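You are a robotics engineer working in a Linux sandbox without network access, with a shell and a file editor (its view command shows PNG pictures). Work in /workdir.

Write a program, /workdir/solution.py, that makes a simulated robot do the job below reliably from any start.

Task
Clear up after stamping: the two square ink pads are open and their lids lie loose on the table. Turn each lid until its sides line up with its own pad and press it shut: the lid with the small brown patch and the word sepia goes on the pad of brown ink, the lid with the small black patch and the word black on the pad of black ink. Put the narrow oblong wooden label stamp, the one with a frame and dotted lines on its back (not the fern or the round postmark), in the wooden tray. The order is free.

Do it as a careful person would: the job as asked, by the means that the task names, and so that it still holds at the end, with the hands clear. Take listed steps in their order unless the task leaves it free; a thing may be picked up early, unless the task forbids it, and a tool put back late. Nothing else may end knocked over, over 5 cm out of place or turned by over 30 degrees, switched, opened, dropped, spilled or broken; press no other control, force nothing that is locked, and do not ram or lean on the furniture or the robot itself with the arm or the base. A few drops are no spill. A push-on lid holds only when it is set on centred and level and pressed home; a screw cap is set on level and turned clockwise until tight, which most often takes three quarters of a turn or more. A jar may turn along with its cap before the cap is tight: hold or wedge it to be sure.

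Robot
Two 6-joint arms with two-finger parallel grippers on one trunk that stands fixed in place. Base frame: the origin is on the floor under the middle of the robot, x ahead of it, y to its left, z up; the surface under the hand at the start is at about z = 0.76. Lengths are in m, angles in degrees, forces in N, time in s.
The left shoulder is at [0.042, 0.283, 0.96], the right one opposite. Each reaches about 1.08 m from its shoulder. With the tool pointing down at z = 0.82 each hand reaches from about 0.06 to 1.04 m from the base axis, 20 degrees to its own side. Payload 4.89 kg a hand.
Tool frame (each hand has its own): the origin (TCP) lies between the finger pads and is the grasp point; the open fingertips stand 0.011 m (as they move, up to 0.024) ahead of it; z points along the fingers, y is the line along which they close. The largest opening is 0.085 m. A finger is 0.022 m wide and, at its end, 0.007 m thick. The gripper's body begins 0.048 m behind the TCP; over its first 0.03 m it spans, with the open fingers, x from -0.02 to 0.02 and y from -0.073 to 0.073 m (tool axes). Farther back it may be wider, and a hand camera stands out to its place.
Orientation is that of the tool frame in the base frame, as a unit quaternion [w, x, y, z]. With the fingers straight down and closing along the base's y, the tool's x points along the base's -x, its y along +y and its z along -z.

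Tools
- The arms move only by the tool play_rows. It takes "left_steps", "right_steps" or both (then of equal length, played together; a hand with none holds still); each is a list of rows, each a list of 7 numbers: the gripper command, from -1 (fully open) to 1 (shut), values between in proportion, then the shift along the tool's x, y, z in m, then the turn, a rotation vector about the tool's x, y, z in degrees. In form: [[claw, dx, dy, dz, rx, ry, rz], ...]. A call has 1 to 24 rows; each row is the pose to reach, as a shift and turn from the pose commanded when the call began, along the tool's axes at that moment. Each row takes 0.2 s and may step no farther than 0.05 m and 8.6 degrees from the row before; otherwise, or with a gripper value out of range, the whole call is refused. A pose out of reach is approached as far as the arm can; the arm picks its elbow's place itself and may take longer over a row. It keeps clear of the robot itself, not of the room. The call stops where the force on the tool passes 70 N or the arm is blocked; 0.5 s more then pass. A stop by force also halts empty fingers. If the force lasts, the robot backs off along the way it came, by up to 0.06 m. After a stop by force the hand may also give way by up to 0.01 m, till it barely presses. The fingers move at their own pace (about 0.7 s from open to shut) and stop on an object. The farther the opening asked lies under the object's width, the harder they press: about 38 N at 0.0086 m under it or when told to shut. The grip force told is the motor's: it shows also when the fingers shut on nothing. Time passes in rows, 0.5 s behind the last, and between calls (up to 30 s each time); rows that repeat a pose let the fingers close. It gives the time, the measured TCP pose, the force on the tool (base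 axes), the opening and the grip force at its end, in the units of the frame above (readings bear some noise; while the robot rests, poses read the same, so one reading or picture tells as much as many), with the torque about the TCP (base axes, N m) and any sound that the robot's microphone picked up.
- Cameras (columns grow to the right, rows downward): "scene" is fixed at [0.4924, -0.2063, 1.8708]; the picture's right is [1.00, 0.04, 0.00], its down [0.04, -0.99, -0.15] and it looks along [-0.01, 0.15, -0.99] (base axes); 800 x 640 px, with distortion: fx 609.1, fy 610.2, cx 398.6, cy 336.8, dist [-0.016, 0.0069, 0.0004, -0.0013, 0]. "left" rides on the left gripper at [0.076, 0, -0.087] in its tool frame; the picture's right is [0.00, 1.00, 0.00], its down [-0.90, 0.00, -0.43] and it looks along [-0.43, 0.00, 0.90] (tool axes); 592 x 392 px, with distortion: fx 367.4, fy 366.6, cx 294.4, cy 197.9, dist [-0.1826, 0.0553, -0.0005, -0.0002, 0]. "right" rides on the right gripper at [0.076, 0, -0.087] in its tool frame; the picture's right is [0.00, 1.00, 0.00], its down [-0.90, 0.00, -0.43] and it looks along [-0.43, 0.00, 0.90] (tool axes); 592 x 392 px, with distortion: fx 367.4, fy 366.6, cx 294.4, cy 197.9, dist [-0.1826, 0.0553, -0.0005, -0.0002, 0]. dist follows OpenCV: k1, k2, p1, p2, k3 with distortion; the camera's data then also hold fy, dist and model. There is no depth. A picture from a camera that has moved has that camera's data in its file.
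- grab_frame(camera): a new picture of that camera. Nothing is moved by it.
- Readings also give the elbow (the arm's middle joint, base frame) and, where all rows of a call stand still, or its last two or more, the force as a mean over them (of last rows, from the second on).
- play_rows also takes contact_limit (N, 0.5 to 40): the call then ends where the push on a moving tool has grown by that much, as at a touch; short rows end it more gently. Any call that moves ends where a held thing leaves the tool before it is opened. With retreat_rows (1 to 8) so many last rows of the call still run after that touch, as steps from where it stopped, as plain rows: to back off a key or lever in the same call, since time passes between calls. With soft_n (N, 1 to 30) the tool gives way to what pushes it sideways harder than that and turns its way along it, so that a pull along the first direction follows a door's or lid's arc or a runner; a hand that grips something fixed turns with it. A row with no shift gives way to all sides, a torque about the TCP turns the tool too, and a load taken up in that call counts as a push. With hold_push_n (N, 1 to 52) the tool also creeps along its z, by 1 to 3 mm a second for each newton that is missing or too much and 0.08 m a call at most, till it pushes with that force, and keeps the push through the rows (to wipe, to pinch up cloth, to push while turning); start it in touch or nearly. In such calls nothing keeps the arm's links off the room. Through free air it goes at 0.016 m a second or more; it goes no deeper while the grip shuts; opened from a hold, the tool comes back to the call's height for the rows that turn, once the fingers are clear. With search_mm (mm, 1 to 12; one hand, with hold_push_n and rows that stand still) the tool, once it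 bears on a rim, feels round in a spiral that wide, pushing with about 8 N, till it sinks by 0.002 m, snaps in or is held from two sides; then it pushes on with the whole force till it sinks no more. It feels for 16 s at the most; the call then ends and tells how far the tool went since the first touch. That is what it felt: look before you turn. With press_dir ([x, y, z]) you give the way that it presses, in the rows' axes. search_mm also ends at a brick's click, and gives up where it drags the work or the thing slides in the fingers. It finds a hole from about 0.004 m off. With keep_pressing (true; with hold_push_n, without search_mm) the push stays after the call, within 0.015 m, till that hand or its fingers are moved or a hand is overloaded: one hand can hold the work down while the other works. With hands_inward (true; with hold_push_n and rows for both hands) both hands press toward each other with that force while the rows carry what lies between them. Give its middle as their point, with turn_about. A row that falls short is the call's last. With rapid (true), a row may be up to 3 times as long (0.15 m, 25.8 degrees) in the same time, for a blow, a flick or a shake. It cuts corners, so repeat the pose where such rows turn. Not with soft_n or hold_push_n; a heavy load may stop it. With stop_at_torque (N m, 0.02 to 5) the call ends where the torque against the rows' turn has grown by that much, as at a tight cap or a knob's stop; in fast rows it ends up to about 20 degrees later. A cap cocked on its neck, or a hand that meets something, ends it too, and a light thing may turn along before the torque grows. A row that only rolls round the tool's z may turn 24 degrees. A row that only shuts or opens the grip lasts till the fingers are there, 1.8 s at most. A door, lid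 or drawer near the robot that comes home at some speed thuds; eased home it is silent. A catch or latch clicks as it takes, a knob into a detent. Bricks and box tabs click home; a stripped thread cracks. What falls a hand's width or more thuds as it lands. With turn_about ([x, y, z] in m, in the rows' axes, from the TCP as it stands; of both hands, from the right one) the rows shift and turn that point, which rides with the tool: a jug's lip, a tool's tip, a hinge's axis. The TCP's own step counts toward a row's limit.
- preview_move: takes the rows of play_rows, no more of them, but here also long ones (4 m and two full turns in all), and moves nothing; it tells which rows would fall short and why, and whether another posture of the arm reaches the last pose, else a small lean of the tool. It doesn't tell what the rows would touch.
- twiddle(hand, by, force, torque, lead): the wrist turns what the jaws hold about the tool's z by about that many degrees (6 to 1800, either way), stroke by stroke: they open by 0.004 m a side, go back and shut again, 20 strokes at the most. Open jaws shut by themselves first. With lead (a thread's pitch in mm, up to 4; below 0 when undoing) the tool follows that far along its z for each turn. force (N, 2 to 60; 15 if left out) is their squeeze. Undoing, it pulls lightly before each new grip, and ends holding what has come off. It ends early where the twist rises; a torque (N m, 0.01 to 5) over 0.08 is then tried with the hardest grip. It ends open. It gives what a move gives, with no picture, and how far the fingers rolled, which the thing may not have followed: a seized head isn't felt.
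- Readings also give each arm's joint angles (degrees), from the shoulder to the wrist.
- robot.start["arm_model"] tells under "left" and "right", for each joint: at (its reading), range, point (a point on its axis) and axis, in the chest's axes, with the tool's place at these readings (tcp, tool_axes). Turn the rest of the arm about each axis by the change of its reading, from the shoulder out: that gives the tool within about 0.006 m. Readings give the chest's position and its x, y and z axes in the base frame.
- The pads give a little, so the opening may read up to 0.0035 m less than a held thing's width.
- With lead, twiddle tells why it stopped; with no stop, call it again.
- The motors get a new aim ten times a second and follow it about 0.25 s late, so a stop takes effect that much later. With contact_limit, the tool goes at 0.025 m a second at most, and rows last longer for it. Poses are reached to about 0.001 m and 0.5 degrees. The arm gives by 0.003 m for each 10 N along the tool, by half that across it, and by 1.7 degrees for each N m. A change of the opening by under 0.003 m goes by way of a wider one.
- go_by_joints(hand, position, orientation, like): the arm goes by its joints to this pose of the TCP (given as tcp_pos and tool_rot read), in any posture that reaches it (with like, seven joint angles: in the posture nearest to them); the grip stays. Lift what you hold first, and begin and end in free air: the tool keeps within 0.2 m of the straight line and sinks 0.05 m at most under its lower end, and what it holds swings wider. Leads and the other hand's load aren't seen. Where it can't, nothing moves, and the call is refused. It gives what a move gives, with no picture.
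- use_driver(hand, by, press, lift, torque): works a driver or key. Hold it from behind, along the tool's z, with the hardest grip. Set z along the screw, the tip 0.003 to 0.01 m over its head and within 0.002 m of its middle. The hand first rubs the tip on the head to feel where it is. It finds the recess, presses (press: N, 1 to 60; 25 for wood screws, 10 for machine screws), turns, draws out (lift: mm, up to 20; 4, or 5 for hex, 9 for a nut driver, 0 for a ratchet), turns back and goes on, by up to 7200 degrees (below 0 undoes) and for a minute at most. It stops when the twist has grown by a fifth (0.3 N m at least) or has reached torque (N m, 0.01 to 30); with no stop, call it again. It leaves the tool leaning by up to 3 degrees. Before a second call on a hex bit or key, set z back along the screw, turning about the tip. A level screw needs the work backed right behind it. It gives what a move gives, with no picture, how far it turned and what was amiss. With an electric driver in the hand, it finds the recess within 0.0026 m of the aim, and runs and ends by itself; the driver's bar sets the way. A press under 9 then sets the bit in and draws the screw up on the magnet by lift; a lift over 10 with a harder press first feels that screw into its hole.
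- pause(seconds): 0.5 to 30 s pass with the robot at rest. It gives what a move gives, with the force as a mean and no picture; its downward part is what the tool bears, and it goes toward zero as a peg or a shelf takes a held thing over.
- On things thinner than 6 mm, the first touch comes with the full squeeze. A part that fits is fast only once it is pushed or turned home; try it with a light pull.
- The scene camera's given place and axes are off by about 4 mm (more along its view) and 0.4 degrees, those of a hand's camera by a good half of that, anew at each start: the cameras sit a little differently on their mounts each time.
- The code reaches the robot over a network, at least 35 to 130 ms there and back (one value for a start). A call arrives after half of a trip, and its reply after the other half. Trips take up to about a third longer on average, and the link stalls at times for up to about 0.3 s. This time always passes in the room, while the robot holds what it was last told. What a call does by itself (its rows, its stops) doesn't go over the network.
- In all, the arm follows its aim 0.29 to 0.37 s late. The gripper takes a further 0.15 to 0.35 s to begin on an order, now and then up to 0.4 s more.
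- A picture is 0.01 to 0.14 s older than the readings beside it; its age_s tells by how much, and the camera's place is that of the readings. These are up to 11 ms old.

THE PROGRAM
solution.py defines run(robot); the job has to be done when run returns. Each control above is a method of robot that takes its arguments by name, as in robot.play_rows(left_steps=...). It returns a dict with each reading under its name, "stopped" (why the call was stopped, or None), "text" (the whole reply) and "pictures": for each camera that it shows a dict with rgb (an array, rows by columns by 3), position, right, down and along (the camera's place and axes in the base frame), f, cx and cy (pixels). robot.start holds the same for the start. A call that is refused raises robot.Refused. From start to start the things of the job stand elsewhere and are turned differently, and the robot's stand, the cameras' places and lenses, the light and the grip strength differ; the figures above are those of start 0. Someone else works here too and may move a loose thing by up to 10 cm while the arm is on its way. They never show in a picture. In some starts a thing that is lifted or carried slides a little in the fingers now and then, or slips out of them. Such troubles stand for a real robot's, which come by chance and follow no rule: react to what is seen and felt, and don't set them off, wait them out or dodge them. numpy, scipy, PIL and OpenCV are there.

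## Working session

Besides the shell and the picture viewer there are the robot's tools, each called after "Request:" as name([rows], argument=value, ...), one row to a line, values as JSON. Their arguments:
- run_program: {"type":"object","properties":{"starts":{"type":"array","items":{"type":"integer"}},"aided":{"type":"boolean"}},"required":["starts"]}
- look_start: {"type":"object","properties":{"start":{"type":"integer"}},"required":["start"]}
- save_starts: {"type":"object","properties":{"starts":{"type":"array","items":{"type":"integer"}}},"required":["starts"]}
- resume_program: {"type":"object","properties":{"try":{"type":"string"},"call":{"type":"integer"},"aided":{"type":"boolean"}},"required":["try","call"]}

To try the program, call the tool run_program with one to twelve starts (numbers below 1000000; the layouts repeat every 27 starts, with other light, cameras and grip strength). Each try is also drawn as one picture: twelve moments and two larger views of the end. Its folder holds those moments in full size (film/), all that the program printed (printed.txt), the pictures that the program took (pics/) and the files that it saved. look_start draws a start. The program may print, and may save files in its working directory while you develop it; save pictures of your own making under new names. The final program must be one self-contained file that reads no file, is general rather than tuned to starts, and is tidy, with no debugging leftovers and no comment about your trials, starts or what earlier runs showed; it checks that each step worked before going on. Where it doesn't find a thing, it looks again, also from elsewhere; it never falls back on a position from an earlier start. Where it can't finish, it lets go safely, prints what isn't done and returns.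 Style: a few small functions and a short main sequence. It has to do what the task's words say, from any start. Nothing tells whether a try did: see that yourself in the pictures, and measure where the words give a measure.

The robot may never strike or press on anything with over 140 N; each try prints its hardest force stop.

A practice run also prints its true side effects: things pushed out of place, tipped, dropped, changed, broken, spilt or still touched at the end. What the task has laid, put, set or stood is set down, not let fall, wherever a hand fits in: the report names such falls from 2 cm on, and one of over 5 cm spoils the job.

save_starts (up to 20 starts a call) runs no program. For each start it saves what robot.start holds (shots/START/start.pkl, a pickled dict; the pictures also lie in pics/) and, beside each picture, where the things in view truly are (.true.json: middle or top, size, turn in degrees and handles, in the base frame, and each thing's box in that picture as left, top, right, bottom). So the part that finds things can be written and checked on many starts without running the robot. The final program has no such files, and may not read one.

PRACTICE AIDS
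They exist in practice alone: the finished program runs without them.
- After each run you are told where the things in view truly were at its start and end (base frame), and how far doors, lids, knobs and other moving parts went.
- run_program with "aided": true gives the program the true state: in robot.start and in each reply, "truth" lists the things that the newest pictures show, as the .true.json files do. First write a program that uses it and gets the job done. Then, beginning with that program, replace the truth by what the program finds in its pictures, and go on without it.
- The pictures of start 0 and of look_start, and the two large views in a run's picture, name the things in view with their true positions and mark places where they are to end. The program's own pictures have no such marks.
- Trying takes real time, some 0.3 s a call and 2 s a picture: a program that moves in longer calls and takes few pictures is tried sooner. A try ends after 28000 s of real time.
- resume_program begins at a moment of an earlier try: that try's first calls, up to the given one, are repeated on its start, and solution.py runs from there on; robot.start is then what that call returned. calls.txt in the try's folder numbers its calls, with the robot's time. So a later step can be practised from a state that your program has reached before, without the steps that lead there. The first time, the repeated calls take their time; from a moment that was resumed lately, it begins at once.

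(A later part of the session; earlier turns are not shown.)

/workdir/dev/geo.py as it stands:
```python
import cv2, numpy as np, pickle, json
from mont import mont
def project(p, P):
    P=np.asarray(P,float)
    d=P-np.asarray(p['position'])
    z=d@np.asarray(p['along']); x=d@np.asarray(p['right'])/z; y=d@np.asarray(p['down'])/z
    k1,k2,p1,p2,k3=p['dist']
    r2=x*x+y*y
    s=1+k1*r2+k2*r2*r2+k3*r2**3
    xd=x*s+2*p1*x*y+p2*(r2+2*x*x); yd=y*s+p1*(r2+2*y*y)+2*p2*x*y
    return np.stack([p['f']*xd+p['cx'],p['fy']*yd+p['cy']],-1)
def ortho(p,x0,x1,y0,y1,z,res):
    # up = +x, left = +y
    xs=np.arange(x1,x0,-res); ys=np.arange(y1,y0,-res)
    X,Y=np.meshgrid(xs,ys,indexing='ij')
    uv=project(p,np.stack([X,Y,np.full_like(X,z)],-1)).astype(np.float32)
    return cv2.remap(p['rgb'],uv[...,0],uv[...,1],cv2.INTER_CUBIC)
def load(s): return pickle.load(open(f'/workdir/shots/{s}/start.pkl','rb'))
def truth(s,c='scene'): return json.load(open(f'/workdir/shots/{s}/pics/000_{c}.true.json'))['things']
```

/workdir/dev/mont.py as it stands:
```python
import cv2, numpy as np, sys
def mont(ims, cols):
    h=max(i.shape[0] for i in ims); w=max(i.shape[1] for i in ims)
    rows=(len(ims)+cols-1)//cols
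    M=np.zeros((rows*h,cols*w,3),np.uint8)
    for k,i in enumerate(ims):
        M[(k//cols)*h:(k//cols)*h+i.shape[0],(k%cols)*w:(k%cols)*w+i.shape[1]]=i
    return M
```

View /workdir/dev/m0.png

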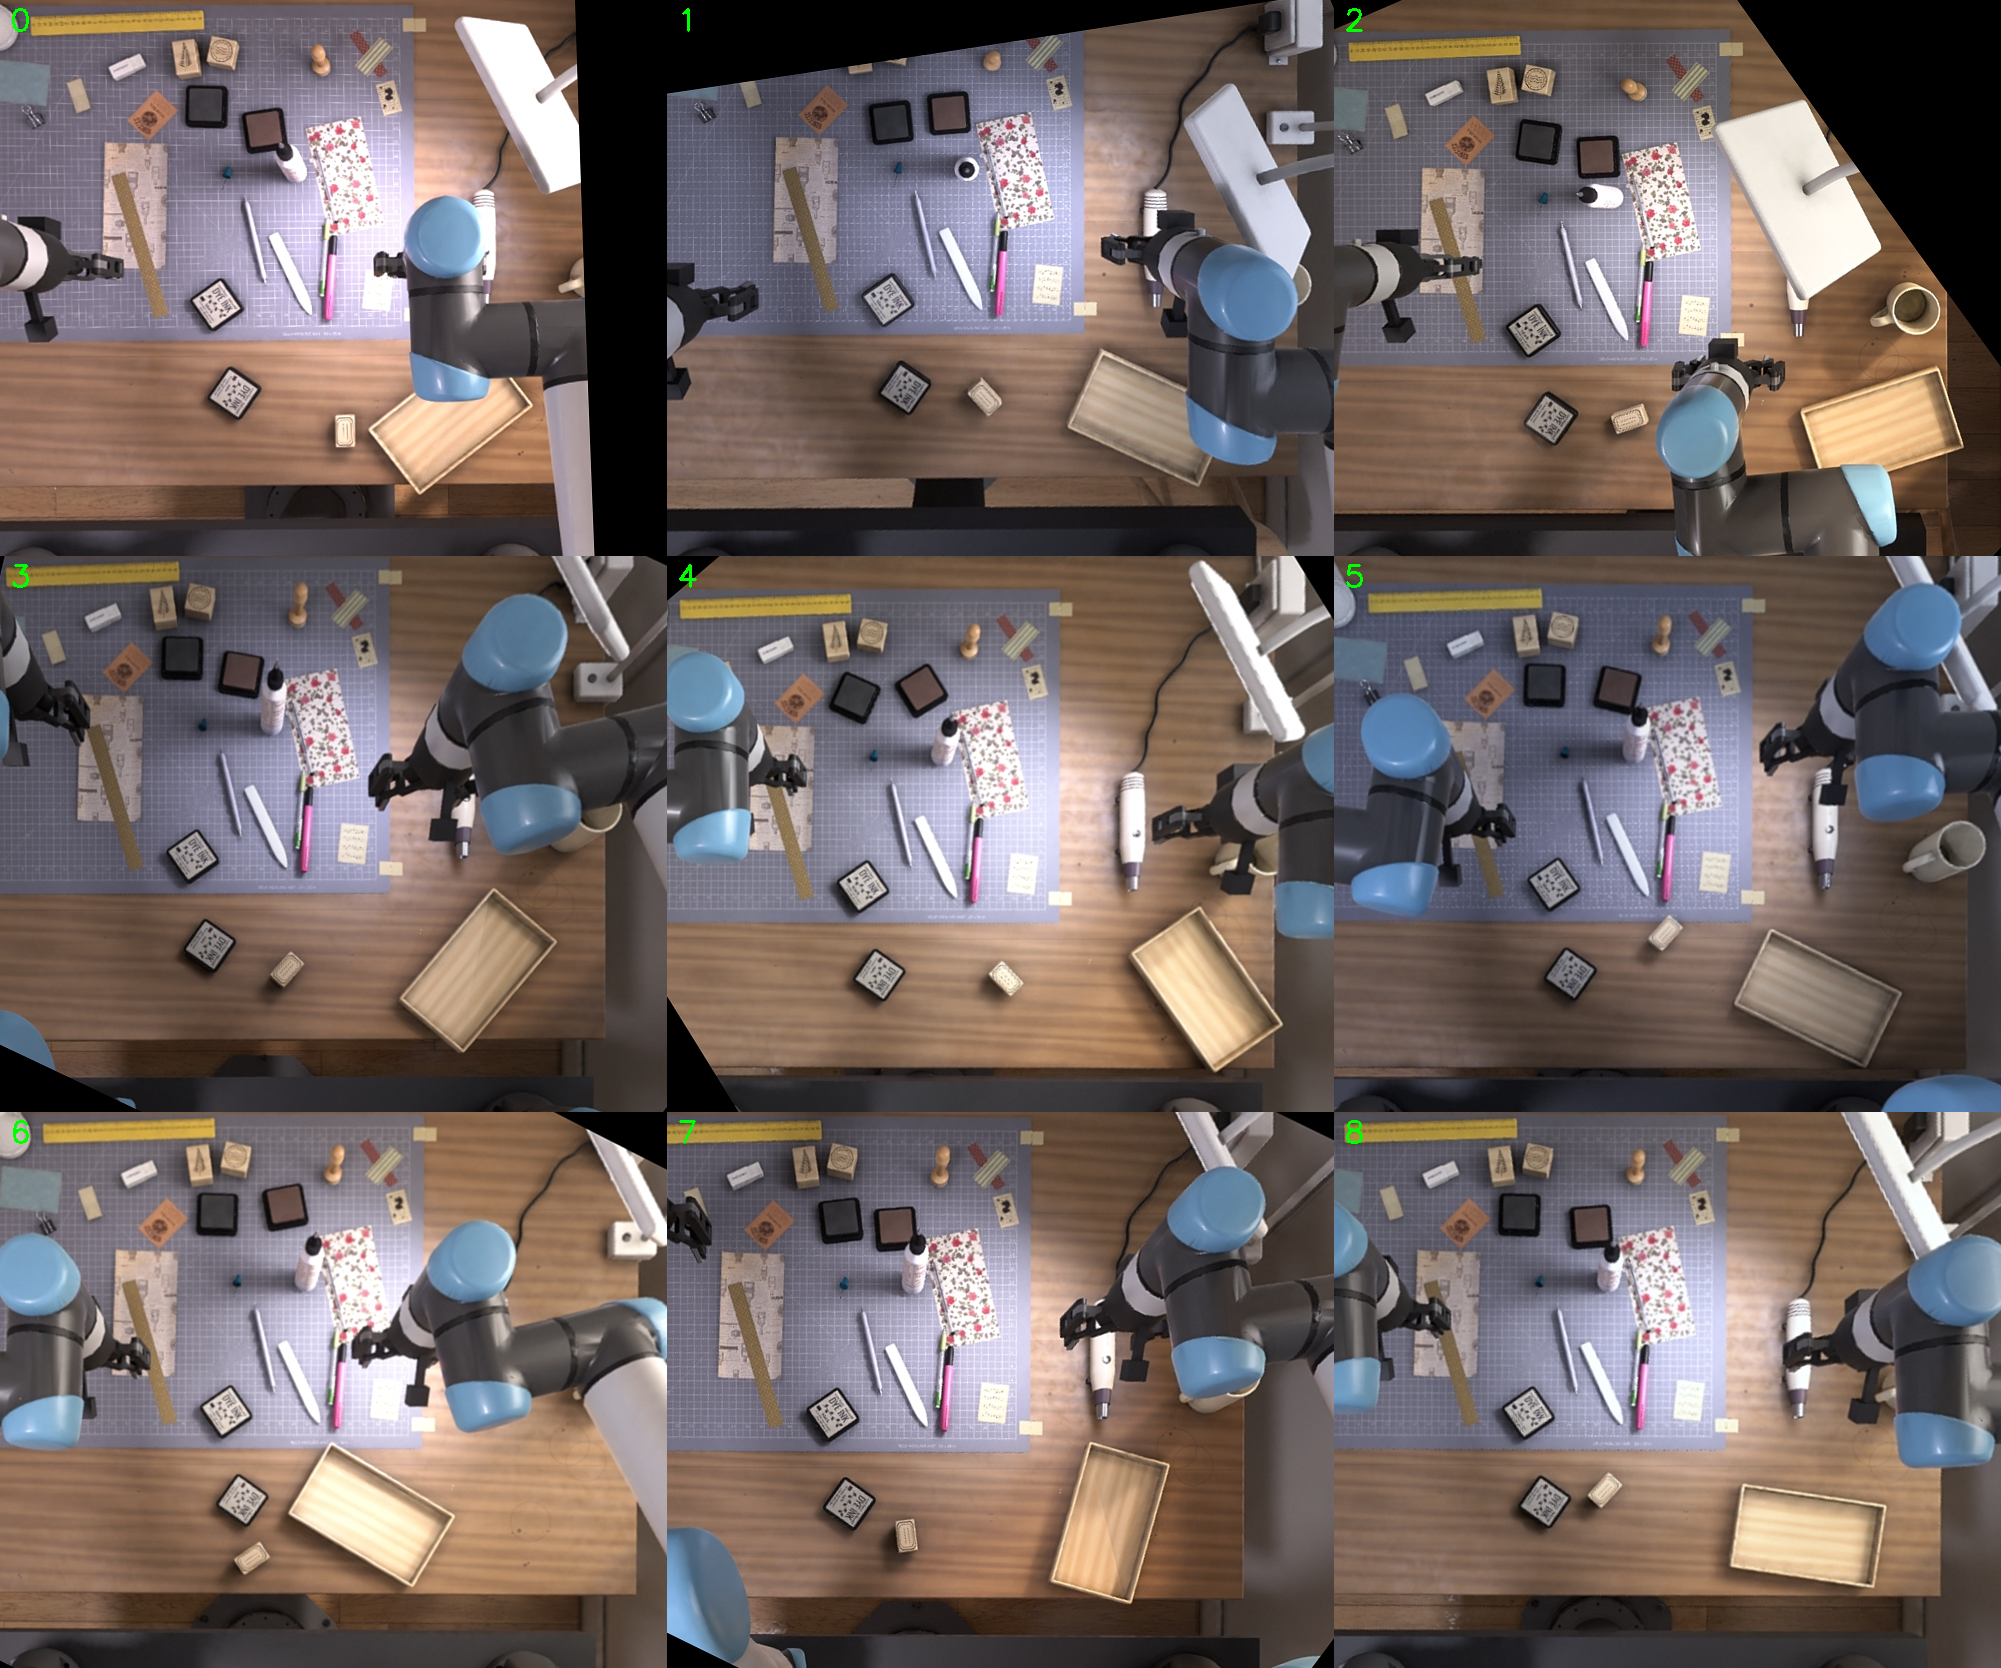

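View /workdir/dev/m1.png

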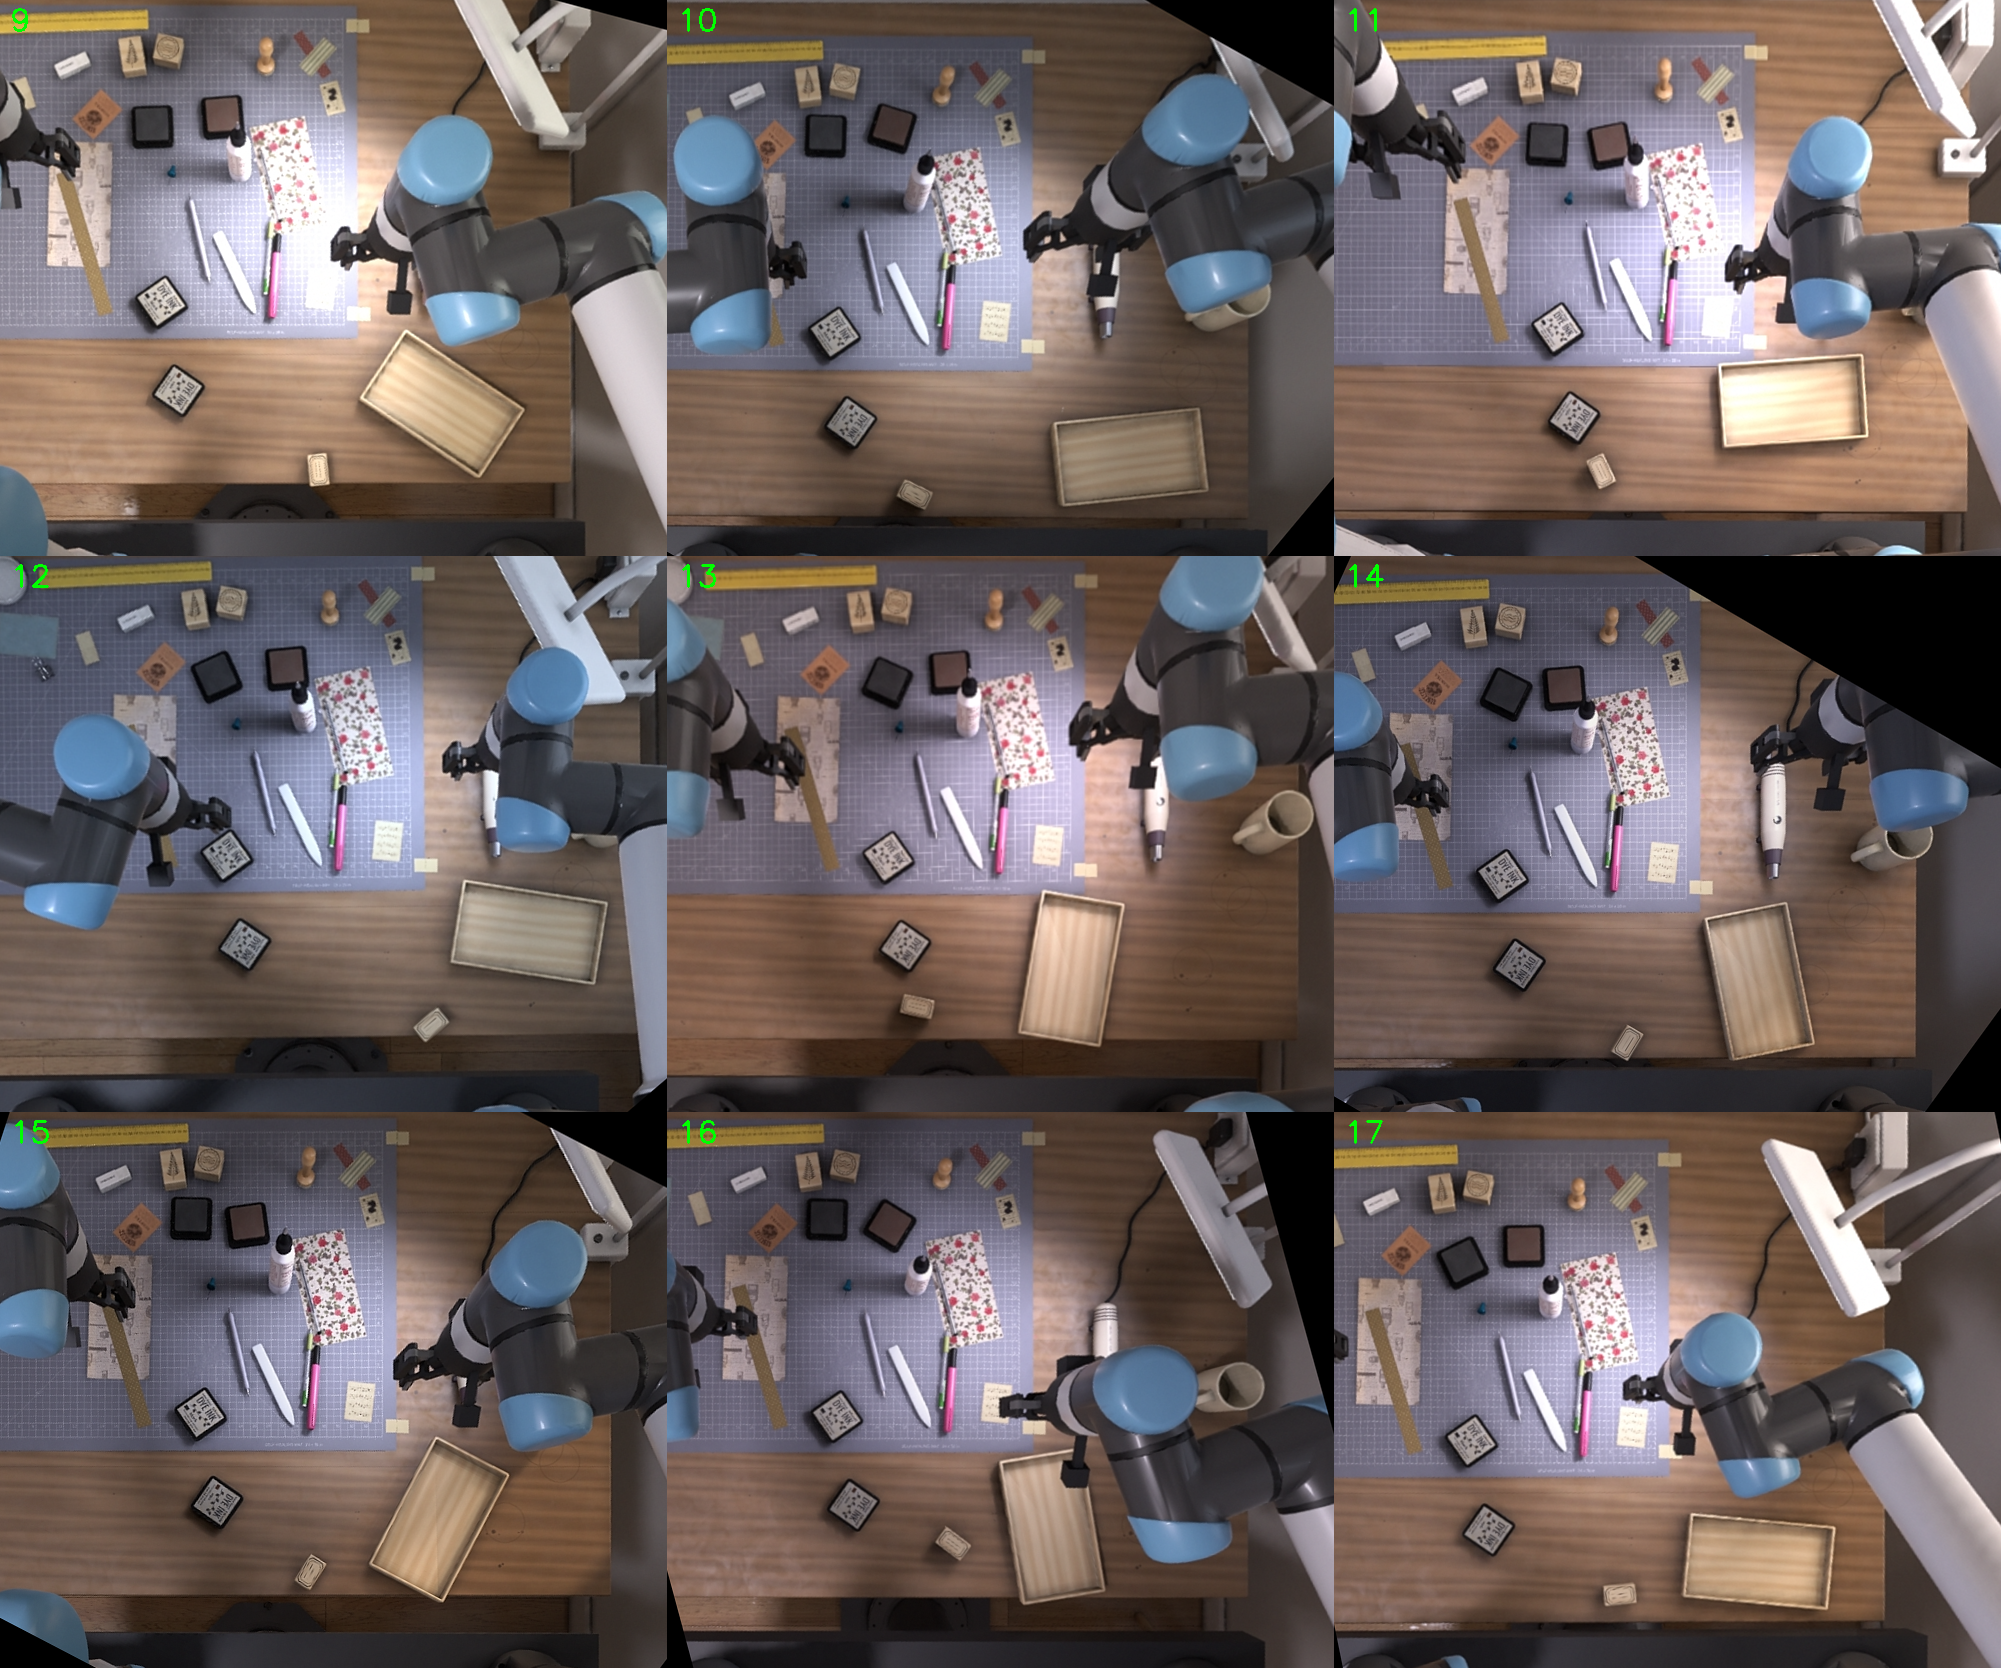

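View /workdir/dev/m2.png

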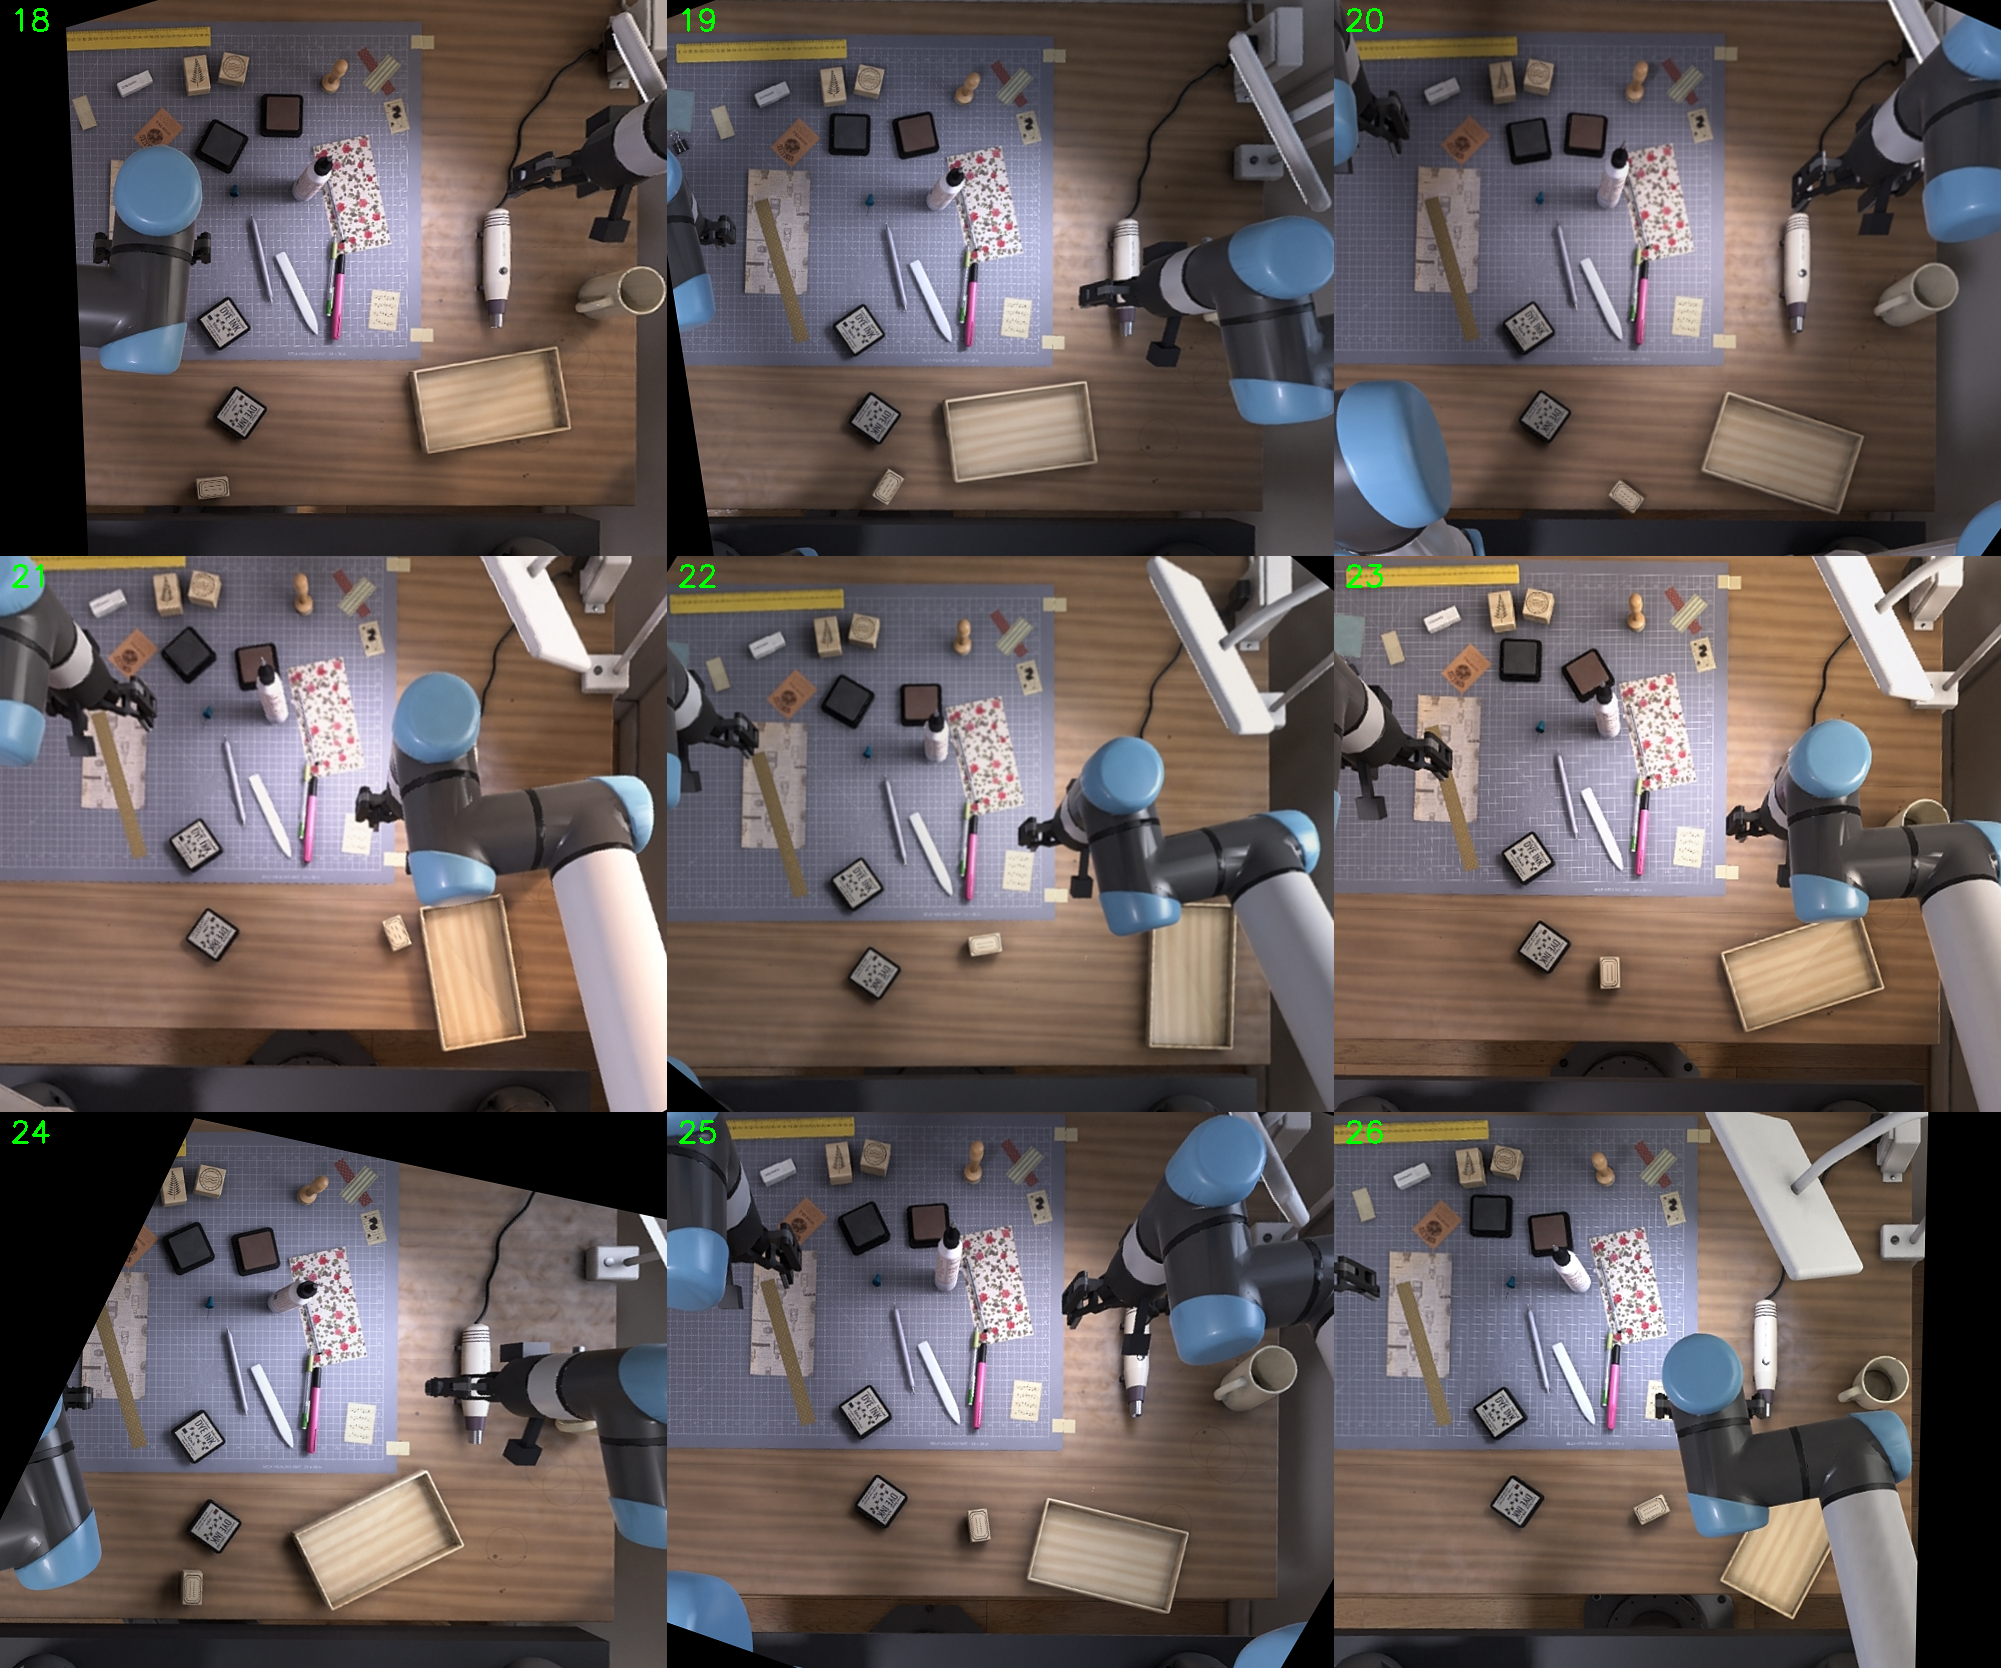

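```bash
cd /workdir; cat > dev/base.py <<'E'
import numpy as np, cv2, pickle
from scipy.spatial.transform import Rotation as Rot
np.set_printoptions(precision=4, suppress=True, linewidth=150)
DOWN = np.diag([-1.0, 1.0, -1.0])
def tool_axes(yaw, lean=0.0):
    # yaw about base z; lean>0: fingers point toward -x_tool (away from camera side)
    return Rot.from_euler('z', yaw, degrees=True).as_matrix() @ DOWN @ Rot.from_euler('y', -lean, degrees=True).as_matrix()
class Arm:
    def __init__(s, robot, side):
        s.robot, s.side, s.claw = robot, side, -1.0
        s.read(robot.start)
    def read(s, r):
        s.last = r
        s.pos = np.array(r[s.side+'_tcp_pos']); w,x,y,z = r[s.side+'_tool_rot']
        s.axes = Rot.from_quat([x,y,z,w]).as_matrix()
        s.gap = r[s.side+'_finger_gap']; s.force=np.array(r[s.side+'_ft_force'])
        return r
    def play(s, rows, **kw):
        return s.read(s.robot.play_rows(**{s.side+'_steps': [[float(v) for v in r] for r in rows]}, **kw))
    def row(s, pos, axes):
        return np.r_[s.axes.T@(np.asarray(pos)-s.pos), Rot.from_matrix(s.axes.T@axes).as_rotvec(degrees=True)]
    def move(s, pos, axes=None, step=0.04, hold=1, **kw):
        axes = s.axes if axes is None else axes
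        for _ in range(4):
            d = s.row(pos, axes)
            n = int(max(1, np.ceil(max(np.linalg.norm(d[:3])/step, np.linalg.norm(d[3:])/8))))
            rows = [[s.claw, *(d*min(1,(k+1)/n))] for k in range(min(n+hold,24))]
            r = s.play(rows, **kw)
            if n <= 24 or r['stopped']: break
        return r
    def grip(s, claw):
        s.claw = claw
        return s.play([[claw,0,0,0,0,0,0]]*2)
    def look(s):
        r = s.robot.grab_frame(camera=s.side)
        return r['pictures'][s.side]
def things(r, name):
    T = r['truth']
    return T
E
cat > dev/exp1.py <<'E'
def run(robot):
    print(robot.start.keys()); print(robot.start['truth'])
    L = Arm(robot,'left')
    shots=[]
    r = L.move([0.56,0.1,0.90], tool_axes(35,0)); print(r['text']); print(r.keys(), r['pictures'].keys())
    r = robot.grab_frame(camera='left'); print(r['text']); print(r.keys()); shots.append(r['pictures']['left'])
    r = L.move([0.56,0.1,0.82], tool_axes(35,0)); shots.append(L.look()); print(L.pos)
    r = L.move([0.56,0.1,0.92], tool_axes(35,0))
    r = L.move([0.40,0.07,0.92], tool_axes(-35,0))
    r = L.move([0.40,0.07,0.82], tool_axes(-35,0)); shots.append(L.look()); print(L.pos)
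    r = L.move([0.40,0.07,0.95], tool_axes(0,0))
    r = L.move([0.332,-0.13,0.86], tool_axes(0,0)); shots.append(L.look()); print(r['text'])
    r = L.move([0.40,0.07,0.98], tool_axes(0,0))
    r = L.move([0.80,0.10,0.98], tool_axes(0,0)); shots.append(L.look()); print(r['text'])
    for p,a in [([0.932,-0.005,0.78],tool_axes(0,0)),([0.932,-0.005,0.78],tool_axes(0,20)),([0.932,-0.005,0.78],tool_axes(150,-20))]:
        q=robot.preview_move(left_steps=[[-1,*map(float,L.row(p,a))]]); print(q)
    r = L.move([0.90,0.118,0.93], tool_axes(-2,10)); shots.append(L.look()); print(r['text'])
    r = L.move([0.919,0.118,0.84], tool_axes(-2,10)); shots.append(L.look()); print(r['text'])
    shots.append(robot.grab_frame(camera='scene')['pictures']['scene'])
    r = L.move([0.88,0.14,0.83], tool_axes(-10,30)); shots.append(L.look()); print(r['text'])
    shots.append(robot.grab_frame(camera='scene')['pictures']['scene'])
    pickle.dump(shots,open('shots1.pkl','wb'))
E
cat dev/base.py dev/exp1.py > solution.py
```

```text
(no output)
```

Request:
run_program(starts=[0], aided=true)

```text
start 0: the program ran to its end; ended at 24 s after 25 calls; force stops 0; side effects: none; picture: runs/003_start0/film.png
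truly, at the start (base frame, m): label rubber stamp middle [0.332, -0.13, 0.772], turned 1.0 degrees; paper tray top [0.355, -0.319, 0.764], turned -142.0 degrees; ink pad middle [0.919, 0.118, 0.769], turned -92.0 degrees; ink pad middle [0.875, 0.013, 0.769], turned 98.0 degrees; heat tool power key middle [0.648, -0.38, 0.805], slid to -0.0 (shut 0.0, open 0.002); music paper slip middle [0.585, -0.19, 0.763]; dotted paper strip middle [0.669, 0.241, 0.763]; heat tool middle [0.656, -0.38, 0.782], turned 180.0 degrees; ink pad lid middle [0.56, 0.1, 0.768], turned -55.0 degrees; felt pen middle [0.602, -0.106, 0.77], turned 87.0 degrees; catalogue page middle [0.741, 0.249, 0.763]; pen cap middle [0.666, -0.11, 0.768], turned 87.0 degrees; mechanical pencil middle [0.648, -0.095, 0.768], turned -5.0 degrees; scoring stylus middle [0.676, 0.031, 0.767], turned -167.0 degrees; bone folder middle [0.614, -0.035, 0.765], turned -155.0 degrees; ink pad lid middle [0.4, 0.07, 0.766], turned -125.0 degrees
truly, at the end (base frame, m): label rubber stamp middle [0.332, -0.13, 0.772], turned 1.0 degrees; paper tray top [0.355, -0.319, 0.764], turned -142.0 degrees; ink pad middle [0.919, 0.118, 0.769], turned -92.0 degrees; ink pad middle [0.875, 0.013, 0.769], turned 98.0 degrees; kraft trade card middle [0.904, 0.217, 0.763]; glue stopper pin middle [0.787, 0.083, 0.771], turned -102.0 degrees; fern rubber stamp middle [1.0, 0.15, 0.774], turned -82.0 degrees; postmark rubber stamp middle [1.01, 0.085, 0.774], turned -102.0 degrees; eraser middle [0.99, 0.26, 0.768], turned -65.0 degrees; catalogue page middle [0.741, 0.249, 0.763]; glue bottle middle [0.8, -0.043, 0.845], turned -90.0 degrees; paper hinge middle [0.94, 0.35, 0.763]; scoring stylus middle [0.676, 0.031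, 0.767], turned -167.0 degrees; dotted paper strip middle [0.669, 0.241, 0.763]; ruler middle [1.072, 0.28, 0.763], turned -88.0 degrees; heat tool power key middle [0.648, -0.38, 0.805], slid to -0.0 (shut 0.0, open 0.002)
truly, parts that move: heat tool power key slides from 0 (shut) to 2 (open) mm: -0 at the start, -0 to -0 on the way, -0 at the end
{'name': 'postmark rubber stamp', 'centre': [1.01, 0.085, 0.774], 'size': [0.046, 0.046, 0.025], 'yaw': -102.0, 'tilt': 0, 'foot_top_z': [0.762, 0.787]}], 'pictures': {}}
time_s: 20.6
left_tcp_pos: [0.9016, 0.1178, 0.9307]
left_tool_rot: [0.087, 0.018, 0.996, -0.003]
left_ft_force: [0.1, 0.8, 0.4]
left_ft_torque: [-0.01, 0.02, 0.0]
left_finger_gap: 0.0849
left_grasp_force: 0.1
left_joint angles: [11.5, 56.7, 0.0, 39.3, 105.9, 91.4, 9.3]
left_elbow: [0.4045, 0.3402, 1.1942]
right_tcp_pos: [0.5914, -0.2638, 1.0255]
right_tool_rot: [0.0, 0.0, 1.0, 0.0]
right_ft_force: [-0.7, -0.4, 1.2]
right_ft_torque: [0.02, 0.0, 0.02]
right_finger_gap: 0.0849
right_grasp_force: 0.0
right_joint angles: [2.4, 8.4, 0.0, 98.3, 106.7, 90.0, 2.4]
right_elbow: [0.1227, -0.4098, 1.3802]
left joints allow a turn about the tool's z of: [180.0, -160.0]
chest position: [-0.0, -0.0001, 0.9601]
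chest axes: [[1.0, 0.0, 0.0001], [0.0, 1.0, 0.0], [-0.0001, 0.0, 1.0]]
time_s: 22.2
left_tcp_pos: [0.9178, 0.1201, 0.8394]
left_tool_rot: [0.086, 0.018, 0.996, -0.003]
left_ft_force: [-0.1, -0.3, 1.0]
left_ft_torque: [0.01, -0.03, -0.01]
left_finger_gap: 0.0849
left_grasp_force: 0.0
left_joint angles: [11.1, 63.0, 0.0, 40.6, 113.4, 91.4, 8.9]
left_elbow: [0.4293, 0.3398, 1.1525]
right_tcp_pos: [0.5915, -0.2638, 1.0254]
right_tool_rot: [0.0, 0.0, 1.0, 0.0]
right_ft_force: [0.5, -0.3, -0.2]
right_ft_torque: [0.0, 0.01, 0.03]
right_finger_gap: 0.0849
right_grasp_force: 0.1
right_joint angles: [2.4, 8.4, 0.0, 98.3, 106.7, 90.0, 2.4]
right_elbow: [0.1227, -0.4098, 1.3802]
left joints allow a turn about the tool's z of: [180.0, -160.0]
chest position: [-0.0, -0.0001, 0.9601]
chest axes: [[1.0, 0.0, 0.0], [0.0, 1.0, 0.0], [0.0, 0.0, 1.0]]
time_s: 23.9
left_tcp_pos: [0.8803, 0.139, 0.8307]
left_tool_rot: [0.258, 0.082, 0.962, -0.018]
left_ft_force: [-0.3, -0.3, 0.2]
left_ft_torque: [0.01, -0.01, 0.03]
left_finger_gap: 0.0849
left_grasp_force: 0.0
left_joint angles: [10.2, 51.8, 0.0, 74.6, 156.4, 90.6, 0.2]
left_elbow: [0.3887, 0.3547, 1.2233]
right_tcp_pos: [0.5914, -0.2638, 1.0254]
right_tool_rot: [0.0, 0.0, 1.0, 0.0]
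right_ft_force: [0.8, -0.8, 1.0]
right_ft_torque: [-0.07, 0.03, -0.04]
right_finger_gap: 0.0849
right_grasp_force: 0.0
right_joint angles: [2.4, 8.4, 0.0, 98.3, 106.7, 90.0, 2.4]
right_elbow: [0.1227, -0.4098, 1.3802]
left joints allow a turn about the tool's z of: [170.0, -170.0]
chest position: [-0.0, -0.0001, 0.9601]
chest axes: [[1.0, 0.0001, 0.0], [-0.0001, 1.0, 0.0], [0.0, 0.0, 1.0]]
```

```bash
cd /workdir/runs/003_start0; ls . pics film; cat calls.txt | head -30; grep -v "^right\|^chest" printed.txt | cut -c1-900 | sed -n '1p;3,22p'; grep -n "'text'" printed.txt | cut -c1-900; cat pics/*left.true.json | python3 -c "
import sys,re
print(set(re.findall(r'{\"name\": \"glue[^}]*}',sys.stdin.read())))"
```

```text
.:
calls.txt
film
film.png
pics
printed.txt
shots1.pkl
solution.py

film:
00_0s.png
01_8s.png
02_8s.png
03_13s.png
04_13s.png
05_19s.png
06_19s.png
07_22s.png
08_22s.png
09_24s.png
10_24s.png
11_24s.png

pics:
000_left.json
000_left.png
000_right.json
000_right.png
000_scene.json
000_scene.png
002_left.json
002_left.png
004_left.json
004_left.png
009_left.json
009_left.png
013_left.json
013_left.png
017_left.json
017_left.png
022_left.json
022_left.png
024_left.json
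024_left.png
025_scene.json
025_scene.png
027_left.json
027_left.png
028_scene.json
028_scene.png
1 2.0 s play_rows
2 2.1 s grab_frame
3 3.4 s play_rows
4 3.5 s grab_frame
5 5.0 s play_rows
6 7.7 s play_rows
7 9.2 s play_rows
8 9.3 s grab_frame
9 11.2 s play_rows
10 13.2 s play_rows
11 13.3 s grab_frame
12 15.6 s play_rows
13 18.5 s play_rows
14 18.6 s grab_frame
15 18.8 s preview_move
16 18.9 s preview_move
17 19.0 s preview_move
18 20.6 s play_rows
19 20.7 s grab_frame
20 22.2 s play_rows
21 22.3 s grab_frame
22 22.4 s grab_frame
23 23.9 s play_rows
24 24.0 s grab_frame
25 24.1 s grab_frame
dict_keys(['stopped', 'text', 'time_s', 'left_tcp_pos', 'left_tool_rot', 'left_ft_force', 'left_ft_torque', 'left_finger_gap', 'left_grasp_force', 'left_joint angles', 'left_elbow', 'right_tcp_pos', 'right_tool_rot', 'right_ft_force', 'right_ft_torque', 'right_finger_gap', 'right_grasp_force', 'right_joint angles', 'right_elbow', 'chest position', 'chest axes', 'truth', 'pictures', 'arm_model'])
time_s: 2.0
left_tcp_pos: [0.5601, 0.1021, 0.8978]
left_tool_rot: [-0.001, -0.302, 0.953, 0.0]
left_ft_force: [0.4, 0.2, 1.1]
left_ft_torque: [0.01, 0.05, 0.0]
left_finger_gap: 0.0849
left_grasp_force: 0.1
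left_joint angles: [19.3, 20.8, 0.0, 102.8, 123.6, 89.9, 54.4]
left_elbow: [0.2006, 0.3627, 1.3551]
left joints allow a turn about the tool's z of: [230.0, -120.0]
dict_keys(['stopped', 'text', 'time_s', 'left_tcp_pos', 'left_tool_rot', 'left_ft_force', 'left_ft_torque', 'left_finger_gap', 'left_grasp_force', 'left_joint angles', 'left_elbow', 'right_tcp_pos', 'right_tool_rot', 'right_ft_force', 'right_ft_torque', 'right_finger_gap', 'right_grasp_force', 'right_joint angles', 'right_elbow', "left joints allow a turn about the tool's z of", 'chest position', 'chest axes', 'truth', 'pictures']) dict_keys([])
taken
dict_keys(['stopped', 'text', 'taken', 'truth', 'pictures'])
[0.5606 0.0986 0.8216]
[0.4015 0.069  0.8195]
time_s: 13.2
left_tcp_pos: [0.3312, -0.1335, 0.862]
left_tool_rot: [0.001, -0.002, 1.0, 0.001]
left_ft_force: [-0.1, -0.2, 0.1]
left_ft_torque: [-0.01, -0.01, -0.03]
1:dict_keys(['stopped', 'text', 'time_s', 'left_tcp_pos', 'left_tool_rot', 'left_ft_force', 'left_ft_torque', 'left_finger_gap', 'left_grasp_force', 'left_joint angles', 'left_elbow', 'right_tcp_pos', 'right_tool_rot', 'right_ft_force', 'right_ft_torque', 'right_finger_gap', 'right_grasp_force', 'right_joint angles', 'right_elbow', 'chest position', 'chest axes', 'truth', 'pictures', 'arm_model'])
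23:dict_keys(['stopped', 'text', 'time_s', 'left_tcp_pos', 'left_tool_rot', 'left_ft_force', 'left_ft_torque', 'left_finger_gap', 'left_grasp_force', 'left_joint angles', 'left_elbow', 'right_tcp_pos', 'right_tool_rot', 'right_ft_force', 'right_ft_torque', 'right_finger_gap', 'right_grasp_force', 'right_joint angles', 'right_elbow', "left joints allow a turn about the tool's z of", 'chest position', 'chest axes', 'truth', 'pictures']) dict_keys([])
25:dict_keys(['stopped', 'text', 'taken', 'truth', 'pictures'])
68:{'stopped': None, 'text': 'left hand would fall short: row 1 (row 1: joint 3 at its end (1 is at the shoulder); short by 0.078 m and 0.0 degrees; no clear posture reaches the last pose from here; it does with the tool turned by [-21.0, -21.0, 0.0] degrees about the base axes)', 'left hand would fall short': 'row 1 (row 1: joint 3 at its end (1 is at the shoulder); short by 0.078 m and 0.0 degrees; no clear posture reaches the last pose from here; it does with the tool turned by [-21.0, -21.0, 0.0] degrees about the base axes)', 'truth': [{'name': 'label rubber stamp', 'centre': [0.332, -0.13, 0.772], 'size': [0.056, 0.034, 0.025], 'yaw': 1.0, 'tilt': 0, 'foot_top_z': [0.76, 0.785]}, {'name': 'paper tray', 'top': [0.355, -0.319, 0.764], 'size': [0.136, 0.246], 'yaw': -142.0}, {'name': 'ink pad', 'centre': [0.919, 0.118, 0.769], 'size': [0.076, 0.076, 0.014], 'yaw': -92.0, 'tilt': 0, 'f
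69:{'stopped': None, 'text': 'every row is in reach', 'every row is in reach': '', 'truth': [{'name': 'label rubber stamp', 'centre': [0.332, -0.13, 0.772], 'size': [0.056, 0.034, 0.025], 'yaw': 1.0, 'tilt': 0, 'foot_top_z': [0.76, 0.785]}, {'name': 'paper tray', 'top': [0.355, -0.319, 0.764], 'size': [0.136, 0.246], 'yaw': -142.0}, {'name': 'ink pad', 'centre': [0.919, 0.118, 0.769], 'size': [0.076, 0.076, 0.014], 'yaw': -92.0, 'tilt': 0, 'foot_top_z': [0.762, 0.775]}, {'name': 'ink pad', 'centre': [0.875, 0.013, 0.769], 'size': [0.076, 0.076, 0.014], 'yaw': 98.0, 'tilt': 0, 'foot_top_z': [0.762, 0.775]}, {'name': 'glue stopper pin', 'centre': [0.787, 0.083, 0.771], 'size': [0.015, 0.015, 0.047], 'yaw': -102.0, 'tilt': 104, 'foot_top_z': [0.758, 0.784]}, {'name': 'glue bottle', 'centre': [0.8, -0.043, 0.845], 'size': [0.04, 0.04, 0.166], 'yaw': -90.0, 'tilt': 0, 'foot_top_z': [0.762, 0.
70:{'stopped': None, 'text': 'every row is in reach', 'every row is in reach': '', 'truth': [{'name': 'label rubber stamp', 'centre': [0.332, -0.13, 0.772], 'size': [0.056, 0.034, 0.025], 'yaw': 1.0, 'tilt': 0, 'foot_top_z': [0.76, 0.785]}, {'name': 'paper tray', 'top': [0.355, -0.319, 0.764], 'size': [0.136, 0.246], 'yaw': -142.0}, {'name': 'ink pad', 'centre': [0.919, 0.118, 0.769], 'size': [0.076, 0.076, 0.014], 'yaw': -92.0, 'tilt': 0, 'foot_top_z': [0.762, 0.775]}, {'name': 'ink pad', 'centre': [0.875, 0.013, 0.769], 'size': [0.076, 0.076, 0.014], 'yaw': 98.0, 'tilt': 0, 'foot_top_z': [0.762, 0.775]}, {'name': 'glue stopper pin', 'centre': [0.787, 0.083, 0.771], 'size': [0.015, 0.015, 0.047], 'yaw': -102.0, 'tilt': 104, 'foot_top_z': [0.758, 0.784]}, {'name': 'glue bottle', 'centre': [0.8, -0.043, 0.845], 'size': [0.04, 0.04, 0.166], 'yaw': -90.0, 'tilt': 0, 'foot_top_z': [0.762, 0.
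set()cat: 'pics/*left.true.json': No such file or directory
```

```bash
cd /workdir/runs/003_start0; python3 -c "
import sys; sys.path.insert(0,'/workdir/dev')
from geo import *
ims=[cv2.imread(f'pics/{n}_left.png') for n in ['002','004','009','013','017','022','024','027']]
cv2.imwrite('/workdir/dev/m0.png',mont(ims,3))
ims=[cv2.resize(cv2.imread(f'pics/{n}_scene.png')[100:420,380:760],None,fx=2,fy=2,interpolation=cv2.INTER_CUBIC) for n in ['025','028']]
cv2.imwrite('/workdir/dev/m1.png',mont(ims,2))
"
```

```text
(no output)
```

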